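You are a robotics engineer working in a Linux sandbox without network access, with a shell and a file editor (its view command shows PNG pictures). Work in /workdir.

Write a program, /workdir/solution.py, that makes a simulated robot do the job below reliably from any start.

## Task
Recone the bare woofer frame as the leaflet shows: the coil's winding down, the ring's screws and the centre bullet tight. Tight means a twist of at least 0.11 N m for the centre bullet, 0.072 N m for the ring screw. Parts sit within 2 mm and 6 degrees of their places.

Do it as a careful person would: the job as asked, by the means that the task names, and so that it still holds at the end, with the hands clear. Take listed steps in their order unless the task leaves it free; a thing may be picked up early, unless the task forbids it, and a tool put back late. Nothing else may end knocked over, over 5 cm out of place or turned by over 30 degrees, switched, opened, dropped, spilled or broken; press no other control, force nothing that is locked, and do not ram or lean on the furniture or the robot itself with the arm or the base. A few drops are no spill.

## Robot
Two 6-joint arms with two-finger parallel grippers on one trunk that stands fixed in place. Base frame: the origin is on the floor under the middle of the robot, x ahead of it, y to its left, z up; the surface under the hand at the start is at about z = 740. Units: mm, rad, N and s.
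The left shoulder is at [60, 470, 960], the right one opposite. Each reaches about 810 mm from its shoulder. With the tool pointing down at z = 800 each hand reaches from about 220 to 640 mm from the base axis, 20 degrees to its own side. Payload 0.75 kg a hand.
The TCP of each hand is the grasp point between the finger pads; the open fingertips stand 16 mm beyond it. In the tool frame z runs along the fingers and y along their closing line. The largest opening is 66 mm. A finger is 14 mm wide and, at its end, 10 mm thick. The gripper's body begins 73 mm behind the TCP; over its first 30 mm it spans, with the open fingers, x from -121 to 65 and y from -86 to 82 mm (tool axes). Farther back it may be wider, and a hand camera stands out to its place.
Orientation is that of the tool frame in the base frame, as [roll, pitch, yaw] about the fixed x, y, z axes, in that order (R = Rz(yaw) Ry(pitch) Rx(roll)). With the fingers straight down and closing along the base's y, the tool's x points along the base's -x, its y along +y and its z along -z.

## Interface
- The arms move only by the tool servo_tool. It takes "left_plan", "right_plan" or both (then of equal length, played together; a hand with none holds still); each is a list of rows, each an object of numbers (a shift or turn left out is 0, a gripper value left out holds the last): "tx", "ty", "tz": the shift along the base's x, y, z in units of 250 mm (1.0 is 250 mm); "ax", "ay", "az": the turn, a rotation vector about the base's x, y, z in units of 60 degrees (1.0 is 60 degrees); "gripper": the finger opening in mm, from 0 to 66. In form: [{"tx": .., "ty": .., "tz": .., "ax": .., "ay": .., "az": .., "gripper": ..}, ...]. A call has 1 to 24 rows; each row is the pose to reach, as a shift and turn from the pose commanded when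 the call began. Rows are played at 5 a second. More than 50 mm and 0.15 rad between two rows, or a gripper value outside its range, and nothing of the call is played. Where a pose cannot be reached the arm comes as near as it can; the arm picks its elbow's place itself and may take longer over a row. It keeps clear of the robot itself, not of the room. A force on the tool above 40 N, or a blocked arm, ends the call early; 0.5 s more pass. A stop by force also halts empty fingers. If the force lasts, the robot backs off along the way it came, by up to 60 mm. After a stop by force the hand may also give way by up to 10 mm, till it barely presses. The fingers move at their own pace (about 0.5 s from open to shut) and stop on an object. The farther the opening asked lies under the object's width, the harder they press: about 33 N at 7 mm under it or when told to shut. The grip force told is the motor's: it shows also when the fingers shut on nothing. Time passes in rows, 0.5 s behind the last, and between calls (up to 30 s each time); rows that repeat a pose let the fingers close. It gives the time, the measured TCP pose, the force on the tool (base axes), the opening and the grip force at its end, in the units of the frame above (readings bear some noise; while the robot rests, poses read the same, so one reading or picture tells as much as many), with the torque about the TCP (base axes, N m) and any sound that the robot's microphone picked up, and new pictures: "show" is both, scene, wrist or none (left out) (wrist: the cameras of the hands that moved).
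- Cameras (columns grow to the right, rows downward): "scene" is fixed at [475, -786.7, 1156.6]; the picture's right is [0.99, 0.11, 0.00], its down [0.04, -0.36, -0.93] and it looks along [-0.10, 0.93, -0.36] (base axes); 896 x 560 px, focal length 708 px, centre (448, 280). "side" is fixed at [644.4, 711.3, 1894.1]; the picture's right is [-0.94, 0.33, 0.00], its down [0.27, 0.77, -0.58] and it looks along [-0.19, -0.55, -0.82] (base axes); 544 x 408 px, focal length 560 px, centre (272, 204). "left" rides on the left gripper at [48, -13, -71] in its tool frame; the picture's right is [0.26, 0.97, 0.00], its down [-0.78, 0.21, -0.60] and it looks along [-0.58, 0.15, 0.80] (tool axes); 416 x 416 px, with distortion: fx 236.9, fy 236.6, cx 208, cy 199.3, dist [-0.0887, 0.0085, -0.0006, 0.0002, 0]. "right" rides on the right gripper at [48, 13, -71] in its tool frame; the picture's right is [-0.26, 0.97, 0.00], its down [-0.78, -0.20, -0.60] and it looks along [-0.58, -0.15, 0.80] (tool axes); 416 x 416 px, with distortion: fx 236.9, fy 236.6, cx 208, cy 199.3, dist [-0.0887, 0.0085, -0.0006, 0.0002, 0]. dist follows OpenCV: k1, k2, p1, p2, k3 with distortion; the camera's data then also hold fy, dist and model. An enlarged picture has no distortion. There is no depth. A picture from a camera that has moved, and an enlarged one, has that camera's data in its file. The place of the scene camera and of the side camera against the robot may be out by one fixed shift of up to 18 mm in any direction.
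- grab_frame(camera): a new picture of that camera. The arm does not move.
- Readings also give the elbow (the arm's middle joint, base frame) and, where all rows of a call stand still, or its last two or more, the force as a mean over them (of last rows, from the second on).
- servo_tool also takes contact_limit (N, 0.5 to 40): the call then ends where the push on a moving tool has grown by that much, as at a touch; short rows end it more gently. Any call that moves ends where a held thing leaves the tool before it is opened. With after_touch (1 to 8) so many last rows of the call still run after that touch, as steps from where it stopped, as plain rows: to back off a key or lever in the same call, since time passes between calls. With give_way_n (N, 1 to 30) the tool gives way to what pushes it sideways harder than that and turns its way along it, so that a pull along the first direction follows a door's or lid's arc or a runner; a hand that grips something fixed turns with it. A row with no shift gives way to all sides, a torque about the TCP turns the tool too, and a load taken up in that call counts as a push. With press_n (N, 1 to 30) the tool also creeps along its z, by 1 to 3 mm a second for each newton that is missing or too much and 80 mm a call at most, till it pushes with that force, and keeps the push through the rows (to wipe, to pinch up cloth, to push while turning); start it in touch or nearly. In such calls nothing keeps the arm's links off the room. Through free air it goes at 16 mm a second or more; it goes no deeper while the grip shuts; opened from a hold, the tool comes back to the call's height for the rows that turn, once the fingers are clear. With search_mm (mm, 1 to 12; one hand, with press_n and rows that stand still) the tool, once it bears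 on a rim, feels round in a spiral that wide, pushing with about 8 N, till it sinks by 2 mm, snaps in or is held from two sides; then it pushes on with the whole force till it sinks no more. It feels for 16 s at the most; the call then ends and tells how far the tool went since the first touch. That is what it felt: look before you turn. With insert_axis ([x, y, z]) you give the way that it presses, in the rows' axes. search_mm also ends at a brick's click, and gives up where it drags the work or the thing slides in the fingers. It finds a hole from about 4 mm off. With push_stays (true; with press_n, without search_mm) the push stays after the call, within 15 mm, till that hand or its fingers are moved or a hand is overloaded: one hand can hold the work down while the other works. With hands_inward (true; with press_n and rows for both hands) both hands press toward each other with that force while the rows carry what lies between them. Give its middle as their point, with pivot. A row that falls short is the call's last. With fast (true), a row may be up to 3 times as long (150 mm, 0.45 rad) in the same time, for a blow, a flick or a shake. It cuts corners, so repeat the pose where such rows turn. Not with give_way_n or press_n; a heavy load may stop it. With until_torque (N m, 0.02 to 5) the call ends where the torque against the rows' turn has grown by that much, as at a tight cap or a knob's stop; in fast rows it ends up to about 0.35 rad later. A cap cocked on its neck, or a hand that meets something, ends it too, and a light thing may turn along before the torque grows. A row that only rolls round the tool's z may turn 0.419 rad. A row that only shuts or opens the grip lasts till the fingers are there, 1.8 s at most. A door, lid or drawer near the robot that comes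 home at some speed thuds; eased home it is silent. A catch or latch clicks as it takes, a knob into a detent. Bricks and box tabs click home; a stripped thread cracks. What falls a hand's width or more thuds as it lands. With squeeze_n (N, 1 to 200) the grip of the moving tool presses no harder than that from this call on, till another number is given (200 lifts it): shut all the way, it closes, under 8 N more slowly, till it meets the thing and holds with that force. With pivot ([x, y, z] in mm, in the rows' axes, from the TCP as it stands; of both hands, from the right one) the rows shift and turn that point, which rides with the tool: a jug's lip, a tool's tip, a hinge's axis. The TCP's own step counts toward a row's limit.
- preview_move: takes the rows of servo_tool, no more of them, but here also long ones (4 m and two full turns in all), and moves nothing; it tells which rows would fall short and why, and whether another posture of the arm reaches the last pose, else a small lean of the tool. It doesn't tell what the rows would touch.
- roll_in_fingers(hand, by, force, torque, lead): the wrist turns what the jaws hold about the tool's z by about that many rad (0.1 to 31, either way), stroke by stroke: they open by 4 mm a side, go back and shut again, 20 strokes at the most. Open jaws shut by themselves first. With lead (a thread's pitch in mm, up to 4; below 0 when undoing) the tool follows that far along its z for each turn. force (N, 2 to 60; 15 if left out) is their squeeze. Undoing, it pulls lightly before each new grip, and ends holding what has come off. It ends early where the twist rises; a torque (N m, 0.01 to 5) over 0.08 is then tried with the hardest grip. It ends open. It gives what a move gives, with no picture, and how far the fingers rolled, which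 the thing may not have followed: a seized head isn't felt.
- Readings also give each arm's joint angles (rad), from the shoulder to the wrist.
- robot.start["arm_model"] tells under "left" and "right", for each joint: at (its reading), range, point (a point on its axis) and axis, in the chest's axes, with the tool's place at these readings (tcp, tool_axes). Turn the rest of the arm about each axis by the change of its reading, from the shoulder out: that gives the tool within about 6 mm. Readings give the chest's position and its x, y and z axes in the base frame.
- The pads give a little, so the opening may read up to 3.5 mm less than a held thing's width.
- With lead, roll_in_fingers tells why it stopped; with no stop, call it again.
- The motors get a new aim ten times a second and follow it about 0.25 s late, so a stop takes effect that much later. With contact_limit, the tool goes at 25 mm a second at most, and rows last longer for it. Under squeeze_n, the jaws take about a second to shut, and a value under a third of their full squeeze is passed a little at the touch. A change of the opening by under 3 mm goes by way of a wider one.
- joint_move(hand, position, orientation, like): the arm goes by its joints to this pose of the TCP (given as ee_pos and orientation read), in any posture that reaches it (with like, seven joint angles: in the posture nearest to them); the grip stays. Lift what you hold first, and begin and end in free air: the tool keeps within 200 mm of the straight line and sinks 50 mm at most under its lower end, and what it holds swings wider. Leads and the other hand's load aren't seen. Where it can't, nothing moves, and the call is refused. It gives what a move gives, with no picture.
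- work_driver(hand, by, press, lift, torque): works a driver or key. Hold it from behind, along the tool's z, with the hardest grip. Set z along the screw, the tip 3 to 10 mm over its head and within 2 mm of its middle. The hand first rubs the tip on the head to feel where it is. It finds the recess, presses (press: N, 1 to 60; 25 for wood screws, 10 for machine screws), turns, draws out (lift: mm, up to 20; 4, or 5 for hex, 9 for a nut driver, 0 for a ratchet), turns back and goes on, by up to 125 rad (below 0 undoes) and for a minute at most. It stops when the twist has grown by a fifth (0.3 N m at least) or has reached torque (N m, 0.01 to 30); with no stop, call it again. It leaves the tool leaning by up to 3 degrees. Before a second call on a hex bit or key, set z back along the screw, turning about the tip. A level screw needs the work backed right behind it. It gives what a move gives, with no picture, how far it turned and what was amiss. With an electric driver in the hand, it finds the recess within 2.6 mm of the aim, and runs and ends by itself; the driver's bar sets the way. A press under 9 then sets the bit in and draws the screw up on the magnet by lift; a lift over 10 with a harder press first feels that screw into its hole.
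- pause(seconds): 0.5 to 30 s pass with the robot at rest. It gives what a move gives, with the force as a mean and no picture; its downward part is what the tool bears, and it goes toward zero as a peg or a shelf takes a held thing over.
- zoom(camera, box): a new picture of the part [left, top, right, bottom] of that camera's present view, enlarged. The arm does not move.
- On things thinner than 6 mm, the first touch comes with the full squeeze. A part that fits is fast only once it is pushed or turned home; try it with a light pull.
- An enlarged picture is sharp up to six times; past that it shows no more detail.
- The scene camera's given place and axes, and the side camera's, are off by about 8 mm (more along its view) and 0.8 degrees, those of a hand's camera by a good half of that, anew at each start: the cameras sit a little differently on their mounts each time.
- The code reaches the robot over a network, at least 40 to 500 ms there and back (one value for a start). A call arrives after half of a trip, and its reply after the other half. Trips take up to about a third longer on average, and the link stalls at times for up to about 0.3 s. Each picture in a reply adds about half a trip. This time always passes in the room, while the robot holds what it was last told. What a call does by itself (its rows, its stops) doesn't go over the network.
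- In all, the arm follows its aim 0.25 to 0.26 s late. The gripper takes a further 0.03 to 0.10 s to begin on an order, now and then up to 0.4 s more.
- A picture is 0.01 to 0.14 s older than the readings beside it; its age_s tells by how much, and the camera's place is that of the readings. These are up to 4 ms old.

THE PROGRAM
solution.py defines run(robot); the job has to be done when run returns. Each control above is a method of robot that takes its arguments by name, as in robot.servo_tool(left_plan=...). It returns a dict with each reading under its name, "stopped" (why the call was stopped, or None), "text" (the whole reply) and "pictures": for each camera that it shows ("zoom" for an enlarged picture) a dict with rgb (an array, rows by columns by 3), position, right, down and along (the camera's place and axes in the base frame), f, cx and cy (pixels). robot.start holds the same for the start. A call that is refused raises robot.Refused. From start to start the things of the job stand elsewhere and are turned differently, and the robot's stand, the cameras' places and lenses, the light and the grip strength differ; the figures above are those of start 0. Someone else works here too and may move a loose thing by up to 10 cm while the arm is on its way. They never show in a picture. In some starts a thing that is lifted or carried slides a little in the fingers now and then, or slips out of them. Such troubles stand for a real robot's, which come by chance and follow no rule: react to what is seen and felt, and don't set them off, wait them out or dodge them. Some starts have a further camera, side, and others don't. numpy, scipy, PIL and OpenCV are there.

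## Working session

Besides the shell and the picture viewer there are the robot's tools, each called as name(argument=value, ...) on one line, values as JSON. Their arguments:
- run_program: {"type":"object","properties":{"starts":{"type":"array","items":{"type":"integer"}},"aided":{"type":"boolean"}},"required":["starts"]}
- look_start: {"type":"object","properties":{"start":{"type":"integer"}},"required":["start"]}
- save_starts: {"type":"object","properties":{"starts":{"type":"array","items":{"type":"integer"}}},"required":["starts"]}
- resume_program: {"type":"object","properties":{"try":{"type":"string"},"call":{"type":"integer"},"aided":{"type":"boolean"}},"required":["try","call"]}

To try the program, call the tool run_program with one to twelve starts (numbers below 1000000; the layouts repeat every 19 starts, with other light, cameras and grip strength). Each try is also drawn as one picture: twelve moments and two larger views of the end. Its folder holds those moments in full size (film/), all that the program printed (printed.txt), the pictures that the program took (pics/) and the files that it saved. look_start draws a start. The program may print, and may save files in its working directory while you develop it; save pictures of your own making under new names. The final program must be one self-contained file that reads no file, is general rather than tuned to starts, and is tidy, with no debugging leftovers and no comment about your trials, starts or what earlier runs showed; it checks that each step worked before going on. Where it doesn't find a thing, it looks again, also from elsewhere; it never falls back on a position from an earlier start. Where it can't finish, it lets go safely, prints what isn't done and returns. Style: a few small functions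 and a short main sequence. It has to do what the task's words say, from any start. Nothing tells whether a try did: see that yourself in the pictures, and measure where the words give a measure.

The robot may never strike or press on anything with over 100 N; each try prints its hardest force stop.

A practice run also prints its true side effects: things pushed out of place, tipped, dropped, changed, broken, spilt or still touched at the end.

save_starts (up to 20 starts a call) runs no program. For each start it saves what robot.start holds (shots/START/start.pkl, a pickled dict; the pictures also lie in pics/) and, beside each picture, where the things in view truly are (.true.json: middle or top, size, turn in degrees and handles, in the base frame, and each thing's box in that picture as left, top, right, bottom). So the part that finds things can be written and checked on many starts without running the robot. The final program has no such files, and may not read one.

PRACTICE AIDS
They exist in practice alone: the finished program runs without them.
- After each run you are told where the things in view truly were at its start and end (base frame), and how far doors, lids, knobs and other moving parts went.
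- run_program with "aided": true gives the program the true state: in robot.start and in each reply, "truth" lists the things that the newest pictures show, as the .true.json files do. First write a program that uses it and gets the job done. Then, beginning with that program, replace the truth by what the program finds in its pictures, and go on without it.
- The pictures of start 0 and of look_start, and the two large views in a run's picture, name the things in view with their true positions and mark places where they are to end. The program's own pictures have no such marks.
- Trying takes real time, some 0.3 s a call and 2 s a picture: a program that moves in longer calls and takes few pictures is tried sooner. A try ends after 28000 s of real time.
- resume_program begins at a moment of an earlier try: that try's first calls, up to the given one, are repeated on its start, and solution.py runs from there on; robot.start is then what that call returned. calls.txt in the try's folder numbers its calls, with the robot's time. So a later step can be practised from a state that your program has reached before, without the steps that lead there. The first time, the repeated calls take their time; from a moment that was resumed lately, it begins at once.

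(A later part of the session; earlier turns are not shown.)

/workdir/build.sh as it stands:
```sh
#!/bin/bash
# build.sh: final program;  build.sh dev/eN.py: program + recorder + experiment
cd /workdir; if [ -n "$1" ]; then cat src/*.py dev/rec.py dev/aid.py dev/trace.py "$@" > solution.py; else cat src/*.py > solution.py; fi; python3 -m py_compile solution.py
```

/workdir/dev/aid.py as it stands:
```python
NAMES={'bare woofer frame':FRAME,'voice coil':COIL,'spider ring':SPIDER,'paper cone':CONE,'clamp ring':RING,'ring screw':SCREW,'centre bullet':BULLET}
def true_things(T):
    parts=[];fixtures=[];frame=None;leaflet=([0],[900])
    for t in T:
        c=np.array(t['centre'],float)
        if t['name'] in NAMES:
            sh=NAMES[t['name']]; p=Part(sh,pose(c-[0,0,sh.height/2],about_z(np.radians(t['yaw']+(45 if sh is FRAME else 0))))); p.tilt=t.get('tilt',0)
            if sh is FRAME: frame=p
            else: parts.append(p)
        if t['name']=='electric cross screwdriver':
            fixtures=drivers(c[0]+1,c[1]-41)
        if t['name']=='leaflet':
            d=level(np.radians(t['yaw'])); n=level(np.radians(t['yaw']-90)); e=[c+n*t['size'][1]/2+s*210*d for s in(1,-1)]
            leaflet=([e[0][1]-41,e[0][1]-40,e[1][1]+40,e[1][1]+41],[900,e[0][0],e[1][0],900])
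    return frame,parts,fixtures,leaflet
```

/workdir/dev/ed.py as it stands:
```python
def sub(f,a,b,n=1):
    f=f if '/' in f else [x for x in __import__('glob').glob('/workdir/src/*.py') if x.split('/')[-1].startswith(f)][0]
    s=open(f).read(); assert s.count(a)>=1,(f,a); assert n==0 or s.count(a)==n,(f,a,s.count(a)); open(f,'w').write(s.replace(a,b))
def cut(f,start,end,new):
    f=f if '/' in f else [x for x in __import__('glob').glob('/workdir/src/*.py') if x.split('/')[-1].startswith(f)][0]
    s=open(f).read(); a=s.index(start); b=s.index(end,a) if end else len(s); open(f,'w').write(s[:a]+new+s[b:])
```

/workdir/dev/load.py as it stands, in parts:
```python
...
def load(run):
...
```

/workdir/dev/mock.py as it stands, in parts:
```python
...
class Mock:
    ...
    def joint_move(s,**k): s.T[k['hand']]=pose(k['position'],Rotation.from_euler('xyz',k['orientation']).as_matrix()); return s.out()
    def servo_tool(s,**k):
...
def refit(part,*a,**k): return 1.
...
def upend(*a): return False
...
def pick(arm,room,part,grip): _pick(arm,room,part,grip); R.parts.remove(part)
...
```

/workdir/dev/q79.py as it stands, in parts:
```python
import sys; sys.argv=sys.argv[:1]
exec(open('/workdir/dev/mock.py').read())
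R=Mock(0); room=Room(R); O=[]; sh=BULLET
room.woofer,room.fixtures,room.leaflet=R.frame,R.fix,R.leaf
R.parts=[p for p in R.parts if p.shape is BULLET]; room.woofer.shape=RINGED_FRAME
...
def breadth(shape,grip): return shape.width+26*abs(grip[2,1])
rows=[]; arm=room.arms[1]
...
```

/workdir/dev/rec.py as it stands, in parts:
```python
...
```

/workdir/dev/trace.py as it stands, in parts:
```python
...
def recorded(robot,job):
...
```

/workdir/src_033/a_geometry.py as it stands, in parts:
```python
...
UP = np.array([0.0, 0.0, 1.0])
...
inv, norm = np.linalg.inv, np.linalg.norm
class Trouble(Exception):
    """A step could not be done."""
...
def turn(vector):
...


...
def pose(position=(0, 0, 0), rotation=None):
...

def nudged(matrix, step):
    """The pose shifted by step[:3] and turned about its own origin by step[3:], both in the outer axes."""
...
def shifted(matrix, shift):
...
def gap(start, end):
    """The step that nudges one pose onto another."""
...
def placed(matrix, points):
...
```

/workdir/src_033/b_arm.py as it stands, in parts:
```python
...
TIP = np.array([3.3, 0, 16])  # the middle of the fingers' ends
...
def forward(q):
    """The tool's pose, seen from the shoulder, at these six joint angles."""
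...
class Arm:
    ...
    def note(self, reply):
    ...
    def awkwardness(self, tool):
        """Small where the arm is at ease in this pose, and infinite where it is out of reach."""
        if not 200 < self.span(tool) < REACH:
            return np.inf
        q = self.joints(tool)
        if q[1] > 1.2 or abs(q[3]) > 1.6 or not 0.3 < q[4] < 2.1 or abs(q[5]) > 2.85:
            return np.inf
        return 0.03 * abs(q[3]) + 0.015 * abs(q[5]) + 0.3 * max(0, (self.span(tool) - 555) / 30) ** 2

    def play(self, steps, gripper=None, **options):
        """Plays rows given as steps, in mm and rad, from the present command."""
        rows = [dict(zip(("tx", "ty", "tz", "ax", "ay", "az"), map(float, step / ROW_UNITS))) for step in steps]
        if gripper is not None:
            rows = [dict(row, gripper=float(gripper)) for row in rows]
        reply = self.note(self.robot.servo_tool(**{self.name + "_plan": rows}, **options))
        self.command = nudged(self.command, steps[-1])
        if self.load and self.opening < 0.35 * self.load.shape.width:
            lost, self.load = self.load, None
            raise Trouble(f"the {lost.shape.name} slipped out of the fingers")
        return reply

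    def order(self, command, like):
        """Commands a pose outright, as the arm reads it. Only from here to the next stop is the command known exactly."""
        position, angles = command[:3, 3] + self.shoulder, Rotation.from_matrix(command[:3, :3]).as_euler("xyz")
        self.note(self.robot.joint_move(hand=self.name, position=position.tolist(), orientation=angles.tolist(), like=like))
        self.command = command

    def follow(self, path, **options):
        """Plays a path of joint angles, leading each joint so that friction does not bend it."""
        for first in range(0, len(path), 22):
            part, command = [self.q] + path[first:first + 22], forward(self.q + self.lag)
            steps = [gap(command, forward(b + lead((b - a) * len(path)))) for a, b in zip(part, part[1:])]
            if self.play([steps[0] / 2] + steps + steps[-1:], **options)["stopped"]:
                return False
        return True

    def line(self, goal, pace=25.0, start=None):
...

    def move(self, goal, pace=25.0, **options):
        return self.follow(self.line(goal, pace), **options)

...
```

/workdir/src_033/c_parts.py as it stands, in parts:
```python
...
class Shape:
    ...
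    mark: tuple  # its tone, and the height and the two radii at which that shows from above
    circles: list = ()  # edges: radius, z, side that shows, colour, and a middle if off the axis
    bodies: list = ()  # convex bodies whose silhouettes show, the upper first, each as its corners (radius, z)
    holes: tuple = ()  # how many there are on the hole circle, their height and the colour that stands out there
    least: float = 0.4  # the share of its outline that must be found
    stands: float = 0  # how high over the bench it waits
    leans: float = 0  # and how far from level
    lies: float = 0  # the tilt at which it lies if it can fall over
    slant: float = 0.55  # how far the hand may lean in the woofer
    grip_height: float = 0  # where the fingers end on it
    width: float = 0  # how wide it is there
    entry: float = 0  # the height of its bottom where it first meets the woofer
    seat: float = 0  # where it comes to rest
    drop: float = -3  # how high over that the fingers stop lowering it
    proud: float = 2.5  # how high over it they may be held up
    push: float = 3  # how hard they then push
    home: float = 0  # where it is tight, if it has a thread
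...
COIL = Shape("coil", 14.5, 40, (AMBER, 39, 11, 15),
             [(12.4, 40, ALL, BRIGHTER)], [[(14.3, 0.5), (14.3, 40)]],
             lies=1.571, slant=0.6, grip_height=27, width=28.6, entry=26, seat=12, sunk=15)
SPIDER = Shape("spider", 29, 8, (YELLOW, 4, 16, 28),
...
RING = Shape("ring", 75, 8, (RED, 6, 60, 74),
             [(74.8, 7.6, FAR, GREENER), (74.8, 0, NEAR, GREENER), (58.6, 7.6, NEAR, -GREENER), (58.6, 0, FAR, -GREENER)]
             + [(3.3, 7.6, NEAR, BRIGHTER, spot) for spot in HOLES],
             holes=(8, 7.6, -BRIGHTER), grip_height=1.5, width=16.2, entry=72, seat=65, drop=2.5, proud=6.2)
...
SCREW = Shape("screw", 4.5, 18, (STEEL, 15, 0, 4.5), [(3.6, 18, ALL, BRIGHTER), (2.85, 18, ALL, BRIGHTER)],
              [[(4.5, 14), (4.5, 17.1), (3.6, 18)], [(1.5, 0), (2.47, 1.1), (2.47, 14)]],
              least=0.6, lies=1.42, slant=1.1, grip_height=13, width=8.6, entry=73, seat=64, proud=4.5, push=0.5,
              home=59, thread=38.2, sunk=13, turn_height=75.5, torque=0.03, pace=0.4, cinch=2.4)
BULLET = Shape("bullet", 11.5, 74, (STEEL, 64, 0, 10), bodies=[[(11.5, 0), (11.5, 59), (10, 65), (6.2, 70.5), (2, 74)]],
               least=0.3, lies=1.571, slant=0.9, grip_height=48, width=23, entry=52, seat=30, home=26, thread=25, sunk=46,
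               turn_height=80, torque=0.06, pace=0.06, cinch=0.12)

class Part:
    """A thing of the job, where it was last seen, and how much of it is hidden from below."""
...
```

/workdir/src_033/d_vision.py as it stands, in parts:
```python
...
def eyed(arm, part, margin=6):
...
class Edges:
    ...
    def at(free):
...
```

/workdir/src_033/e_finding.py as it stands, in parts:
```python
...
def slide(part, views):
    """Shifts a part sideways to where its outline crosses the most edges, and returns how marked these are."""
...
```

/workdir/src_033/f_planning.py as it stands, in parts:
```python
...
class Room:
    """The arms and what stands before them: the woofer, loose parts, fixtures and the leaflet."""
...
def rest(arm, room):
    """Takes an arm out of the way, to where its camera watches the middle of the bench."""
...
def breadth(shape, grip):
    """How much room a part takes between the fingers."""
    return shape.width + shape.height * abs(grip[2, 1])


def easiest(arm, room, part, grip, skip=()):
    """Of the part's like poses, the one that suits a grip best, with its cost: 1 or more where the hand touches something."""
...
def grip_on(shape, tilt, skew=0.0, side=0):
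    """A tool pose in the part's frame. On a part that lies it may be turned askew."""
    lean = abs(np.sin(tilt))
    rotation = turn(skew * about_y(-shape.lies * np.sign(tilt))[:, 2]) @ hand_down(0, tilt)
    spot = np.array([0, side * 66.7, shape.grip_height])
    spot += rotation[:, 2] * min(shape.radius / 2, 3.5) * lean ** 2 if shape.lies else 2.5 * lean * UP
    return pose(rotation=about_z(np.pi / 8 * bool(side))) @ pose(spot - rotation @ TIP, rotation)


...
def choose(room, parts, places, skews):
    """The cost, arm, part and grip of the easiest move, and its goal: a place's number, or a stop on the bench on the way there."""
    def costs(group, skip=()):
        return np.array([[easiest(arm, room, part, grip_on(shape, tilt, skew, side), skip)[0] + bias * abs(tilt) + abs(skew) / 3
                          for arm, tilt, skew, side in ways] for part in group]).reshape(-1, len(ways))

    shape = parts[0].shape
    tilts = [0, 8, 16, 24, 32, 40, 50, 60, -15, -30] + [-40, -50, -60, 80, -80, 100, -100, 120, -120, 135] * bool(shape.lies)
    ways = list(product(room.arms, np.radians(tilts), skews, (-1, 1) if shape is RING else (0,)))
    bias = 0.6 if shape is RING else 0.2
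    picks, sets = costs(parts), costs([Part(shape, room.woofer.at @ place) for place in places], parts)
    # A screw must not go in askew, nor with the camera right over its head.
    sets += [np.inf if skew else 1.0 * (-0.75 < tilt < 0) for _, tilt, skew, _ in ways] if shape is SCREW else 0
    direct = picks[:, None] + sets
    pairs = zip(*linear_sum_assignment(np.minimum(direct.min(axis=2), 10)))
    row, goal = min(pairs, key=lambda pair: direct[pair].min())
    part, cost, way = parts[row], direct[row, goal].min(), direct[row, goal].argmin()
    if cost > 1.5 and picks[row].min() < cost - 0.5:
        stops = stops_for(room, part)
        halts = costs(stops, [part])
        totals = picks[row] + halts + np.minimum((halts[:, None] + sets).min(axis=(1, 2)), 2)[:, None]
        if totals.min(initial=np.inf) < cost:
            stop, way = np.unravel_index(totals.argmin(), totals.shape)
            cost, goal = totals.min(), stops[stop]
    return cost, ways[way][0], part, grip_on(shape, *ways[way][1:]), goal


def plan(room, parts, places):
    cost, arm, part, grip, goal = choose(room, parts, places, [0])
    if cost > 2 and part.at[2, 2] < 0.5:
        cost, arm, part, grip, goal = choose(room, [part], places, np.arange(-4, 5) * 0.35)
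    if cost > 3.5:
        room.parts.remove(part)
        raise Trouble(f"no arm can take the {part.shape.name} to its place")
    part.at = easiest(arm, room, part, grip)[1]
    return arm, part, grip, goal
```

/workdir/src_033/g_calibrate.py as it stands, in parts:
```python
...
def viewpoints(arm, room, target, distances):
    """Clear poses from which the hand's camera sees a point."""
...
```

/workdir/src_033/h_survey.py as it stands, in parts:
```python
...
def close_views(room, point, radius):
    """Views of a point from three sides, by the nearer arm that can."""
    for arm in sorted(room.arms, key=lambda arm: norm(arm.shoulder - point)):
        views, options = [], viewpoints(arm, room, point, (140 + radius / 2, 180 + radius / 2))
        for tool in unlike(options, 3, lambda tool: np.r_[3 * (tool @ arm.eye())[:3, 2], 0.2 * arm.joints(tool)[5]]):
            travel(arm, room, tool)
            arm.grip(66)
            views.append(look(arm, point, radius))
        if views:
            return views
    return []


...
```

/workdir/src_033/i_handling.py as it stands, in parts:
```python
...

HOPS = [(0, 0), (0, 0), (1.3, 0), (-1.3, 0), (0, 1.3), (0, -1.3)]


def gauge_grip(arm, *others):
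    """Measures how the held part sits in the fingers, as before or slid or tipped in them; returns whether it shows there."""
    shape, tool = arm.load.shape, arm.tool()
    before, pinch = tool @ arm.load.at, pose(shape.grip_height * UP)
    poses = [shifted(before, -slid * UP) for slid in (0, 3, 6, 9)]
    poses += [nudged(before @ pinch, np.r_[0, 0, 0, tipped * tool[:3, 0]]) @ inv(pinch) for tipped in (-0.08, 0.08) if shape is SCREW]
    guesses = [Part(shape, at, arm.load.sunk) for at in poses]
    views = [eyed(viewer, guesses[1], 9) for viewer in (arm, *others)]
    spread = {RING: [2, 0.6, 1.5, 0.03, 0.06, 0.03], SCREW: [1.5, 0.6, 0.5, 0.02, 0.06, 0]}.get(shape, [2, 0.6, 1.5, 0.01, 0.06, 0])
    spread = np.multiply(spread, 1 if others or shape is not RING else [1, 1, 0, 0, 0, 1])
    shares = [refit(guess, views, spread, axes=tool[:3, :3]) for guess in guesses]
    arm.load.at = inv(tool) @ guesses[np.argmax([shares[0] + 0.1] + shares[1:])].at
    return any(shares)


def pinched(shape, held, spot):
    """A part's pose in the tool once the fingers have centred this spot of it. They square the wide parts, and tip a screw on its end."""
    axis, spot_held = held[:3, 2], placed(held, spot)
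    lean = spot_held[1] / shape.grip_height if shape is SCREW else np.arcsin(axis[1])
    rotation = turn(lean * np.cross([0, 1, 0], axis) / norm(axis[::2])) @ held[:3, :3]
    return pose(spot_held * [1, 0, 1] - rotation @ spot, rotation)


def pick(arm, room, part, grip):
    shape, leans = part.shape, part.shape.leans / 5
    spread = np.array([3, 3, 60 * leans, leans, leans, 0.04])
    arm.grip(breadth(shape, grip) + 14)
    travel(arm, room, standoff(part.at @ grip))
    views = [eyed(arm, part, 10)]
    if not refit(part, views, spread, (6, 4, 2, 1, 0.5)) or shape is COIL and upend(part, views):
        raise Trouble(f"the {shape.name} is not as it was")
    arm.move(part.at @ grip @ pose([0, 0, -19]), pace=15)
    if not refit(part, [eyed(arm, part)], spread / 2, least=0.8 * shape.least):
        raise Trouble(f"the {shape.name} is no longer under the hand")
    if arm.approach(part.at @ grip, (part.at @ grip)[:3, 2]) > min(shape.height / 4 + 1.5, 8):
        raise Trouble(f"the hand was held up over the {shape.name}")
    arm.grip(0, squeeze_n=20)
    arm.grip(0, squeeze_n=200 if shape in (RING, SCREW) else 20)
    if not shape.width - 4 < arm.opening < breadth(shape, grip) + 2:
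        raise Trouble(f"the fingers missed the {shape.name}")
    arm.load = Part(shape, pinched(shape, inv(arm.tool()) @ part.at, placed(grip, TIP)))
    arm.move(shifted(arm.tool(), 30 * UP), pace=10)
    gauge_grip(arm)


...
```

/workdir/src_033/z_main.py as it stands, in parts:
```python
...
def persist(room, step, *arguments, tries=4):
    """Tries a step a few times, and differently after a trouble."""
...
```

```bash
cd /workdir && cat dev/mock.py
```

```text
# kinematic dry run of the whole program with vision replaced by the truth
import sys,pickle,glob,time
for f in sorted(glob.glob('/workdir/src/*.py'))+['/workdir/dev/aid.py']: exec(compile(open(f).read(),f,'exec'))
np.set_printoptions(precision=2,suppress=True,linewidth=200)
LAY=pickle.load(open('/workdir/dev/layouts.pkl','rb'))
class Mock:
    Refused=KeyError
    def __init__(s,k):
        s.start=pickle.load(open(f'/workdir/shots/{k}/start.pkl','rb')); s.r=dict(s.start); s.clock=0; s.calls=0; s.worst=(0,''); s.span=0; s.turned=0; s.q={}
        s.T={n:pose(s.r[n+'_ee_pos'],Rotation.from_euler('xyz',s.r[n+'_orientation']).as_matrix()) for n in('left','right')}
        for n in s.T: s.r[n+'_wrist_force']=[0,0,0]; s.r[n+'_moment']=np.zeros(3)
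        s.frame,s.parts,s.fix,s.leaf=true_things(LAY[k])
    def out(s,stopped=None):
        for a in ROOM.arms:
            n=a.name; qc=backward(shifted(s.T[n],-a.shoulder)); q=s.q[n]=np.clip(s.q.get(n,qc),qc-LEAD_UP,qc+LEAD_DOWN); T=shifted(forward(q),a.shoulder)
            w=np.linalg.solve(jacobian(q).T,np.r_[-(qc-q)[:5]/JOINT_GIVE[:5],0]); s.r[n+'_wrist_force']=w[:3]*1000; s.r[n+'_moment']=w[3:]+np.cross(HAND*T[:3,2],w[:3])
            s.r[n+'_ee_pos']=T[:3,3].copy(); s.r[n+'_orientation']=Rotation.from_matrix(T[:3,:3]).as_euler('xyz')
        s.calls+=1; return dict(s.r,stopped=stopped)
    def joint_move(s,**k): s.T[k['hand']]=pose(k['position'],Rotation.from_euler('xyz',k['orientation']).as_matrix()); return s.out()
    def servo_tool(s,**k):
        n='left' if 'left_plan' in k else 'right'; rows=k[n+'_plan']; assert 0<len(rows)<=24; T0=P=s.T[n]; s.clock+=.2*len(rows)+.8; a=[a for a in ROOM.arms if a.name==n][0]
        if 'until_torque' in k and s.turned>3: return s.out('torque')
        for r in rows:
            T=nudged(T0,np.array([r[x] for x in('tx','ty','tz','ax','ay','az')])*ROW_UNITS); g=gap(P,T)
            pure=norm(np.cross(g[3:],P[:3,2]))<1e-3 and norm(g[:3])<1e-6
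            assert norm(g[:3])<=50 and norm(g[3:])<=(.419 if pure else .15),(g,sys._getframe(2).f_code.co_name); P=T
            if 'until_torque' in k: s.turned+=norm(g[3:])
            if 'gripper' in r: s.r[n+'_gripper_width']=r['gripper'] or WIDTH[0]-.7
            s.span=max(s.span,a.span(T)); qc=backward(shifted(T,-a.shoulder)); s.q[n]=np.clip(s.q.get(n,qc),qc-LEAD_UP,qc+LEAD_DOWN)
            if r is rows[-1] or len(rows)>3:
                posts=np.array(s.fix+[p.post() for p in s.parts if p is not CUR[0] and p.at is not None]+([s.frame.post()] if norm(T[:2,3]-s.frame.at[:2,3])>110 or T[2,3]>880 else []))
                pts=hand_points(a,T,s.r[n+'_gripper_width']); keep=ROOM.leaflet; ROOM.leaflet=s.leaf
                c=ROOM.crowding(pts,posts,10); ROOM.leaflet=keep
                if c>s.worst[0]: s.worst=(float(round(c,2)),CUR[0] and CUR[0].shape.name,[f.f_code.co_name for f in(sys._getframe(3),sys._getframe(4))],T[:3,3].round())
        s.T[n]=P; return s.out()
class View:
    def __init__(s,arm,box): s.arm=arm; arm.robot.clock+=.5
    def blank(s,p): pass
def refit(part,*a,**k): return 1.
settle=refit
def hole_angle(*a): return 0.
def upend(*a): return False
SIGHTS=[]
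def sight(arm,room): SIGHTS.append(arm.name[0])
def adjust(*a): pass
_cal=calibrate
def calibrate(room,n,d):
    try: _cal(room,n,d)
    except Trouble as t: assert 'agree' in str(t),t
def find(shape,views,count=1,**k): return [Part(FRAME,R.frame.at)] if shape is FRAME else [p for p in R.parts if p.shape is shape and p.at[2,2]>.9][:count]
def spots(views,shape,fallen=False): return [np.r_[p.middle()[:2],BENCH] for p in R.parts if p.shape is shape and p not in ROOM.parts]
def recognise(shape,poses,views,sunk=0):
    P=[p for p in R.parts if p.shape is shape and norm((p.middle()-poses[0][:3,3])[:2])<10]; return P[0] if P else None
def find_drivers(v): return R.fix
def find_leaflet(v): return R.leaf
def find_free_spots(v):
    S=PLAN[60:190:25, 180:570:25].reshape(-1,3)+BENCH*UP; posts=np.array(R.fix+[p.post() for p in R.parts+[R.frame]])
    return [s for s in S if not ROOM.crowding(s[None],posts,40)]
WIDTH=[0];CUR=[None]
_room=Room.__init__
def _ri(s,r):
    global ROOM; ROOM=s; _room(s,r)
Room.__init__=_ri
_plan=plan
def plan(room,parts,places):
    arm,part,grip,w=_plan(room,parts,places); WIDTH[0]=part.shape.width; CUR[0]=part
    c=easiest(arm,room,part,grip)[0]; c2=easiest(arm,room,w if isinstance(w,Part) else Part(part.shape,room.woofer.at@places[w]),inv(pinched(part.shape,inv(grip),placed(grip,TIP))),parts)[0]; O.extend(['SKEW']*int(abs(grip[2,1])>.1))
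    O.append(f"{part.shape.name[:3]}{'_'*int(part.at[2,2]<.9)} {arm.name[0]} t{np.degrees(np.arccos(-grip[2,2])):.0f}{'y%.0f'%np.degrees(heading((part.at@grip)[:3,2]))*int(c>1)} {c:.1f}+{c2:.1f}{' RELAY'*isinstance(w,Part)}"); return arm,part,grip,w
_pick=pick
def pick(arm,room,part,grip): _pick(arm,room,part,grip); R.parts.remove(part)
_sd=set_down
def set_down(arm,room,part): CUR[0]=part; _sd(arm,room,part); R.parts.append(part)
_ts=take_stance
def take_stance(room,part):
    WIDTH[0]=part.shape.width; R.turned=0; R.end=part.shape.thread
    arm,tool,sweep=_ts(room,part); O.append(f"[{arm.name[0]} {sweep:.1f} t{np.degrees(np.arccos(min(1,-arm.tool()[2,2]))):.0f} s{arm.span(arm.tool()):.0f}]"); return arm,tool,sweep
_dn=draw_near
def draw_near(room,part): WIDTH[0]=RING.width; was=room.woofer.at; _dn(room,part); R.frame.at=room.woofer.at; WIDTH[0]=part.shape.width; O.append(f'DRAW {norm(gap(was,room.woofer.at)[:3]):.0f}')
def topple(R,k):
    rng=np.random.default_rng(k)
    for sh in TOPPLE:
        p=[p for p in R.parts if p.shape is SH[sh]][rng.integers(4 if sh=='screw' else 1)]; p.at=list(p.shape.resting(np.r_[p.middle()[:2],BENCH],24))[1+rng.integers(24)]
SH={s.name:s for s in(COIL,SCREW,BULLET)}; TOPPLE=[a for a in sys.argv[1:] if a in SH]
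for k in [int(a) for a in sys.argv[1:] if a not in SH]:
    R=Mock(k%19); O=[]; SIGHTS.clear(); t0=time.time(); CUR[0]=None; topple(R,k); run(R)
    print(k,' | '.join(O),'\n    sim',round(R.clock),'calls',R.calls,'sights',len(SIGHTS),'span',round(R.span),'worst',R.worst,'cpu',round(time.time()-t0),flush=True)
```

View /workdir/start0/pics/000_side.png

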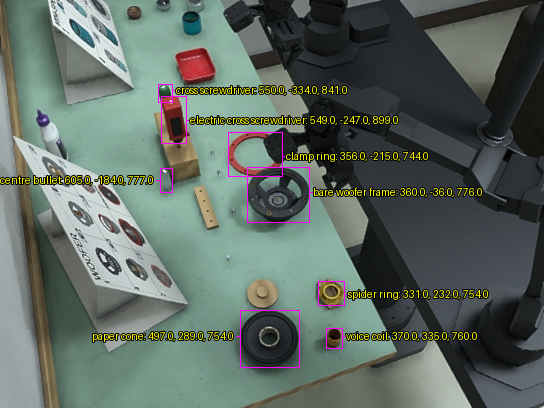

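View /workdir/start0/pics/000_scene.png

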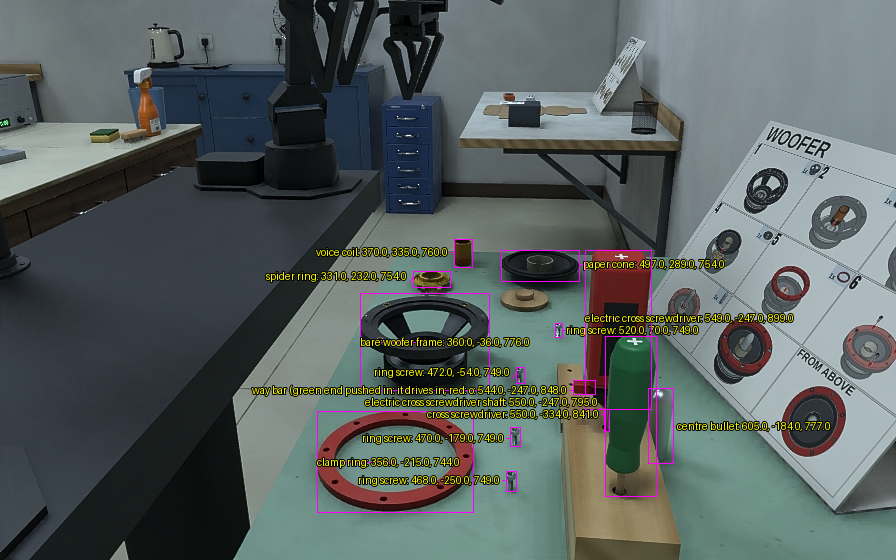

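```bash
cd /workdir && export OMP_NUM_THREADS=1 OPENBLAS_NUM_THREADS=1 && time python3 dev/q79.py | head -34; grep -n "plan\|TROUBLE" runs/033_start76/out.txt | tail -12; grep -n "plan\|TROUBLE" runs/033_start95/out.txt | tail -8
```

```text
[[ 550. -288.  811.    0.   36.   95.]
 [ 550. -247.  967.    8.   15.   15.]
 [ 544. -247.  856.    6.   26.    0.]
 [ 550. -333.  938.   18.    0.    0.]] [360. -36. 740.] [ 605. -184.  777.]
(np.float64(0.69), -15, np.float64(-0.5), 32, -41, 168, 587, np.float64(0.36), [np.float64(0.21), np.float64(0.12), np.float64(0.0), np.float64(0.0), np.float64(0.0)])
(np.float64(0.86), -22, np.float64(-0.5), 36, -42, 178, 587, np.float64(0.36), [np.float64(0.48), np.float64(0.02), np.float64(0.0), np.float64(0.0), np.float64(0.0)])
(np.float64(1.03), 1, np.float64(0.5), 29, -40, 138, 587, np.float64(0.36), [np.float64(0.0), np.float64(0.66), np.float64(0.0), np.float64(0.0), np.float64(0.0)])
(np.float64(1.1), -8, np.float64(-0.5), 30, -38, 158, 583, np.float64(0.29), [np.float64(0.06), np.float64(0.75), np.float64(0.0), np.float64(0.0), np.float64(0.0)])
(np.float64(1.2), 8, np.float64(0.5), 30, -36, 128, 579, np.float64(0.21), [np.float64(0.06), np.float64(0.57), np.float64(0.0), np.float64(0.0), np.float64(0.0)])
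(np.float64(1.33), -30, np.float64(-0.5), 41, -42, -172, 585, np.float64(0.33), [np.float64(1.0), np.float64(0.0), np.float64(0.0), np.float64(0.0), np.float64(0.0)])
(np.float64(1.44), -15, np.float64(-0.4), 27, -37, 178, 582, np.float64(0.27), [np.float64(0.58), np.float64(0.6), np.float64(0.0), np.float64(0.0), np.float64(0.0)])
(np.float64(1.45), -8, np.float64(-0.4), 24, -42, 158, 594, np.float64(0.52), [np.float64(0.07), np.float64(0.53), np.float64(0.0), np.float64(0.0), np.float64(0.0)])
(np.float64(1.74), 8, np.float64(0.4), 24, -32, 128, 580, np.float64(0.22), [np.float64(0.04), np.float64(1.46), np.float64(0.02), np.float64(0.0), np.float64(0.0)])
(np.float64(1.82), -22, np.float64(-0.4), 31, -38, -172, 580, np.float64(0.25), [np.float64(1.12), np.float64(0.45), np.float64(0.0), np.float64(0.0), np.float64(0.0)])
(np.float64(1.98), 40, np.float64(0.5), 48, -42, 78, 582, np.float64(0.28), [np.float64(1.52), np.float64(0.17), np.float64(0.0), np.float64(0.0), np.float64(0.0)])
(np.float64(2.0), 1, np.float64(0.4), 23, -39, 138, 592, np.float64(0.46), [np.float64(0.0), np.float64(1.54), np.float64(0.0), np.float64(0.0), np.float64(0.0)])
(np.float64(2.07), -40, np.float64(-0.5), 48, -42, -162, 583, np.float64(0.3), [np.float64(1.77), np.float64(0.0), np.float64(0.0), np.float64(0.0), np.float64(0.0)])
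(np.float64(2.22), 50, np.float64(0.5), 56, -34, 78, 558, np.float64(0.06), [np.float64(1.91), np.float64(0.26), np.float64(0.0), np.float64(0.0), np.float64(0.0)])
(np.float64(2.28), 50, np.float64(0.0), 50, -42, 48, 580, np.float64(0.27), [np.float64(1.72), np.float64(0.29), np.float64(0.0), np.float64(0.0), np.float64(0.0)])
(np.float64(2.34), -30, np.float64(-0.4), 37, -38, -162, 576, np.float64(0.18), [np.float64(1.92), np.float64(0.24), np.float64(0.0), np.float64(0.0), np.float64(0.0)])
(np.float64(2.34), -30, np.float64(-0.3), 34, -45, -162, 592, np.float64(0.49), [np.float64(1.73), np.float64(0.12), np.float64(0.0), np.float64(0.0), np.float64(0.0)])
(np.float64(2.42), 32, np.float64(0.5), 42, -40, 88, 578, np.float64(0.21), [np.float64(0.91), np.float64(1.3), np.float64(0.0), np.float64(0.0), np.float64(0.0)])
(np.float64(2.46), 60, np.float64(0.0), 60, -42, 48, 581, np.float64(0.29), [np.float64(2.17), np.float64(0.0), np.float64(0.0), np.float64(0.0), np.float64(0.0)])
(np.float64(2.47), -30, np.float64(0.5), 41, -42, -92, 579, np.float64(0.24), [np.float64(0.89), np.float64(1.34), np.float64(0.0), np.float64(0.0), np.float64(0.0)])
(np.float64(2.54), 50, np.float64(-0.1), 50, -37, 48, 567, np.float64(0.1), [np.float64(2.18), np.float64(0.26), np.float64(0.0), np.float64(0.0), np.float64(0.0)])
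(np.float64(2.72), -30, np.float64(0.4), 37, -46, -102, 590, np.float64(0.46), [np.float64(1.35), np.float64(0.92), np.float64(0.0), np.float64(0.0), np.float64(0.0)])
(np.float64(2.72), 60, np.float64(0.5), 64, -27, 78, 537, np.float64(0.06), [np.float64(2.42), np.float64(0.23), np.float64(0.01), np.float64(0.0), np.float64(0.0)])
(np.float64(2.75), -40, np.float64(0.0), 40, -42, -132, 582, np.float64(0.28), [np.float64(1.54), np.float64(0.6), np.float64(0.0), np.float64(0.0), np.float64(0.26)])
(np.float64(2.79), 32, np.float64(0.4), 39, -44, 78, 589, np.float64(0.43), [np.float64(1.4), np.float64(0.96), np.float64(0.0), np.float64(0.0), np.float64(0.0)])
(np.float64(2.82), 60, np.float64(-0.1), 60, -39, 48, 571, np.float64(0.15), [np.float64(2.68), np.float64(0.0), np.float64(0.0), np.float64(0.0), np.float64(0.0)])
(np.float64(2.89), -8, np.float64(-0.3), 19, -37, 168, 593, np.float64(0.49), [np.float64(0.45), np.float64(1.2), np.float64(0.01), np.float64(0.0), np.float64(0.0)])
(np.float64(2.9), -40, np.float64(-0.4), 45, -37, -152, 569, np.float64(0.11), [np.float64(2.75), np.float64(0.04), np.float64(0.0), np.float64(0.0), np.float64(0.0)])
(np.float64(2.92), -40, np.float64(-0.3), 43, -43, -152, 584, np.float64(0.32), [np.float64(2.6), np.float64(0.0), np.float64(0.0), np.float64(0.0), np.float64(0.0)])
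(np.float64(2.95), 60, np.float64(0.1), 60, -35, 58, 561, np.float64(0.07), [np.float64(2.65), np.float64(0.23), np.float64(0.0), np.float64(0.0), np.float64(0.0)])
432:> plan 504 t 733.0 w 1225 cpu 101
433:< plan left screw [516.5  70.  749. ] t0 tilt 16 span 550 place 1
436:< TROUBLE pick the screw is not as it was
444:> plan 550 t 837.9 w 1358 cpu 120
445:< plan left screw [519.4  70.1 749.4] t0 tilt 16 span 559 place 1
503:> plan 594 t 899.8 w 1475 cpu 132
504:< plan right screw [471.5 -54.5 749. ] t0 tilt 32 span 548 place 1
587:> plan 656 t 974.0 w 1624 cpu 143
588:< plan right screw [ 468.5 -251.   749. ] t0 tilt 32 span 474 place 0
980:> plan 1095 t 1636.4 w 3182 cpu 158
981:< plan right bullet [ 608.  -183.5  777. ] t0 tilt 60 span 578 place bullet [ 290. -290.  777.] t0
992:< TROUBLE pick the hand was held up over the bullet
296:< plan left screw [519.5  70.  749. ] t0 tilt 16 span 552 place 1
354:> plan 400 t 620.5 w 1049 cpu 97
355:< plan right screw [471.5 -54.5 749. ] t0 tilt 32 span 548 place 0
415:> plan 448 t 686.9 w 1190 cpu 109
416:< plan right screw [ 467.  -249.5  749. ] t0 tilt 32 span 475 place 0
832:> plan 929 t 1424.1 w 2900 cpu 133
833:< plan right bullet [ 606.5 -182.   777. ] t0 tilt 60 span 578 place bullet [ 290. -140.  777.] t0
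840:< TROUBLE pick the hand was held up over the bullet
real	0m17.729s
user	0m17.208s
sys	0m0.339s
```

```bash
cd /workdir && export OMP_NUM_THREADS=1 OPENBLAS_NUM_THREADS=1 && cat > /tmp/e.py <<'EOF'
exec(open('/workdir/dev/ed.py').read())
# arms
sub('b','''abs(q[5]) > 2.85:''','''max(abs(q[5]), abs(q[5] + q[3] * np.cos(q[4]))) > 2.85:''')
sub('b','''    def play(self, steps, gripper=None, **options):''','''    def call(self, control, **arguments):
        try:
            return self.note(control(**arguments))
        except self.robot.Refused as refusal:
            raise Trouble(f"the {self.name} arm refused a move ({refusal})") from None

    def play(self, steps, gripper=None, **options):''')
sub('b','''self.note(self.robot.servo_tool(**{self.name + "_plan": rows}, **options))''','''self.call(self.robot.servo_tool, **{self.name + "_plan": rows}, **options)''')
sub('b','''self.note(self.robot.joint_move(hand=self.name, position=position.tolist(), orientation=angles.tolist(), like=like))''','''self.call(self.robot.joint_move, hand=self.name, position=position.tolist(), orientation=angles.tolist(), like=like)''')
sub('b','''            if self.play([steps[0] / 2] + steps + steps[-1:], **options)["stopped"]:
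                return False''','''            if self.play([steps[0] / 2] + steps + steps[-1:])["stopped"] or norm(gap(forward(self.q), forward(part[-1]))[3:]) > 0.15:
                return False''')
sub('b','''    def follow(self, path, **options):
        """Plays a path of joint angles, leading each joint so that friction does not bend it."""''','''    def follow(self, path):
        """Plays a path of joint angles, leading each joint so that friction does not bend it; returns whether the arm kept to it."""''')
sub('b','''    def move(self, goal, pace=25.0, **options):
        return self.follow(self.line(goal, pace), **options)''','''    def move(self, goal, pace=25.0):
        return self.follow(self.line(goal, pace))''')
# parts
sub('c','''    slant: float = 0.55''','''    skew: float = 0  # how far askew the fingers may take it where there is no other way
    slant: float = 0.55''')
sub('c','lies=1.571, slant=0.6,','lies=1.571, skew=0.5, slant=0.6,')
sub('c','least=0.6, lies=1.42, slant=1.1, grip_height=13, width=8.6, entry=73, seat=64, proud=4.5,','least=0.6, lies=1.42, skew=1.4, slant=1.1, grip_height=13, width=8.6, entry=73, seat=64, proud=5.8,')
sub('c','''least=0.3, lies=1.571, slant=0.9, grip_height=48, width=23, entry=52, seat=30, home=26, thread=25, sunk=46,
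               turn_height=80,''','''least=0.3, lies=1.571, skew=0.5, slant=0.9, grip_height=48, width=23, entry=52, seat=30,
               home=26, thread=25, sunk=46, turn_height=80,''')
# planning
sub('f','shape.width + shape.height * abs(grip[2, 1])','shape.width + 26 * abs(grip[2, 1])')
sub('f','''"""A tool pose in the part's frame. On a part that lies it may be turned askew."""''','''"""A tool pose in the part's frame. Askew, the part's axis is not square to the closing line till the fingers shut."""''')
sub('f','''    def costs(group, skip=()):
        return np.array([[easiest(arm, room, part, grip_on(shape, tilt, skew, side), skip)[0] + bias * abs(tilt) + abs(skew) / 3
                          for arm, tilt, skew, side in ways] for part in group]).reshape(-1, len(ways))
''','''    def costs(group, skip=(), askew=0):
        return np.array([[easiest(arm, room, part, grip_on(shape, tilt, askew * skew, side), skip)[0] + bias * abs(tilt) + abs(skew) / 3
                          for arm, tilt, skew, side in ways] for part in group]).reshape(-1, len(ways))
''')
sub('f','picks, sets = costs(parts), costs(','picks, sets = costs(parts, askew=1), costs(')
sub('f','''    if cost > 2 and part.at[2, 2] < 0.5:
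        cost, arm, part, grip, goal = choose(room, [part], places, np.arange(-4, 5) * 0.35)''','''    if cost > 1.5 and (part.at[2, 2] < 0.5 or part.shape is BULLET):
        cost, arm, part, grip, goal = choose(room, [part], places, np.linspace(-1, 1, 9) * part.shape.skew)''')
# survey
sub('h','''    """Views of a point from three sides, by the nearer arm that can."""
    for arm in sorted(room.arms, key=lambda arm: norm(arm.shoulder - point)):
        views, options = [], viewpoints(arm, room, point, (140 + radius / 2, 180 + radius / 2))''','''    """Views of a point from three sides, by the nearer arm that can, and from farther off where there is no room."""
    for farthest, arm in product((180, 290), sorted(room.arms, key=lambda arm: norm(arm.shoulder - point))):
        views, options = [], viewpoints(arm, room, point, (140 + radius / 2, farthest + radius / 2))''')
# handling
sub('i','(1.3, 0), (-1.3, 0), (0, 1.3), (0, -1.3)','(0.8, 0), (-0.8, 0), (0, 0.8), (0, -0.8)')
cut('i','def gauge_grip','def pick(','''def gauge_grip(arm, *others):
    """Measures how the held part sits in the fingers, as before or slid or tipped in them; returns whether it shows there."""
    def tipped(*turns):
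        pinch = pose(shape.grip_height * UP)
        return [nudged(before @ pinch, np.r_[0, 0, 0, tool[:3, :2] @ angles]) @ inv(pinch) for angles in turns if shape is SCREW]

    shape, tool = arm.load.shape, arm.tool()
    before = tool @ arm.load.at
    likely = [shifted(before, -slid * UP) for slid in (0, 3, 6, 9)] + tipped((-0.08, 0), (0.08, 0))
    unlikely = [shifted(before, dragged * min(shape.radius / 2, 5) * tool[:3, 0]) for dragged in (-1, 1)]
    unlikely += tipped(*product((-0.16, 0, 0.16), (-0.2, 0, 0.2)))
    views = [eyed(viewer, Part(shape, likely[1]), 9) for viewer in (arm, *others)]
    spread = {RING: [2, 0.6, 1.5, 0.03, 0.06, 0.03], SCREW: [1.5, 0.6, 0.5, 0.02, 0.06, 0]}.get(shape, [2, 0.6, 1.5, 0.01, 0.06, 0])
    spread = np.multiply(spread, 1 if others or shape is not RING else [1, 1, 0, 0, 0, 1])
    for poses in (likely, unlikely):
        guesses = [Part(shape, at, arm.load.sunk) for at in poses]
        shares = [refit(guess, views, spread, axes=tool[:3, :3]) for guess in guesses]
        if any(shares):
            shares[0] += 0.1 * (poses is likely)
            arm.load.at = inv(tool) @ guesses[np.argmax(shares)].at
            return True
    return False


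def pinched(part, tool, spot):
    """A part's pose in the tool once the fingers have centred this spot of it. They square it, but tip a screw that stands on its end."""
    held = inv(tool) @ part.at
    axis, spot_held = held[:3, 2], placed(held, spot)
    lean = spot_held[1] / SCREW.grip_height if part.shape is SCREW and part.at[2, 2] > 0.9 else np.arcsin(axis[1])
    rotation = turn(lean * np.cross([0, 1, 0], axis) / norm(axis[::2])) @ held[:3, :3]
    return pose(spot_held * [1, 0, 1] - rotation @ spot, rotation)


''')
sub('i','pinched(shape, inv(arm.tool()) @ part.at, placed(grip, TIP))','pinched(part, arm.tool(), placed(grip, TIP))')
sub('i','''    if not refit(part, views, spread, (6, 4, 2, 1, 0.5)) or shape is COIL and upend(part, views):''','''    found = refit(part, views, spread, (6, 4, 2, 1, 0.5)) or shape is SCREW and slide(part, views) and refit(part, views, spread)
    if not found or shape is COIL and upend(part, views):''')
sub('/workdir/dev/mock.py','pinched(part.shape,inv(grip),placed(grip,TIP))','pinched(part,part.at@grip,placed(grip,TIP))')
EOF
python3 /tmp/e.py && grep -n "follow(\|\.move(" src/*.py | grep -v "def " && ./build.sh && python3 dev/mock.py 0
```

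```text
src/b_arm.py:146:        return self.follow(self.line(goal, pace))
src/f_planning.py:96:        if all(abs(leg[-1] - arm.q).max() < 0.02 or arm.follow(leg) for leg in route(arm, room, goal)):
src/i_handling.py:50:    arm.move(part.at @ grip @ pose([0, 0, -19]), pace=15)
src/i_handling.py:60:    arm.move(shifted(arm.tool(), 30 * UP), pace=10)
src/i_handling.py:90:        arm.follow(arm.line(high) + arm.line(over(shape.entry + 21, hop), 15, high))
src/i_handling.py:97:        arm.move(shifted(arm.tool(), (shape.entry - shape.seat + 6) * UP), pace=10)
src/i_handling.py:105:    arm.move(standoff(arm.tool()), pace=12)
src/i_handling.py:185:    arm.move(shifted(room.woofer.at @ tool, 18 * UP), pace=15)
src/i_handling.py:189:    arm.move(shifted(start, pull), pace=5)
src/i_handling.py:214:    if not arm.move(shifted(tool, 18 * UP), pace=12) or arm.approach(tool, till=0.5, push=0.5) > 4:
0 coi l t8 0.0+0.0 | spi l t8 0.0+0.0 | con l t8 0.0+0.0 | rin r t0 0.0+0.0 | scr r t0 0.1+0.0 | scr l t16 0.0+0.0 | scr r t32 0.1+0.0 | scr r t40 0.1+0.0 | [r 3.6 t0 s465] | [l 3.6 t0 s530] | [r 3.6 t0 s532] | [l 3.6 t0 s572] | SKEW | bul r t32 0.7+0.0 | [r 3.6 t0 s533] 
    sim 1541 calls 788 sights 26 span 589 worst (0.4, 'bullet', ['follow', '<genexpr>'], array([ 595., -180.,  842.])) cpu 103
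```

```bash
cd /workdir && cat > dev/e22.py <<'EOF'
# layout 0: only the bullet
def job(robot):
    room=Room(robot)
    try:
        persist(room,prepare)
        persist(room,fill,BULLET,[pose(BULLET.seat*UP)],tries=3)
    except Trouble as t: print('Stopped',t)
    for arm in room.arms: rest(arm,room)
def run(robot): recorded(robot,job)
EOF
./build.sh dev/e22.py
```

```text
(no output)
```

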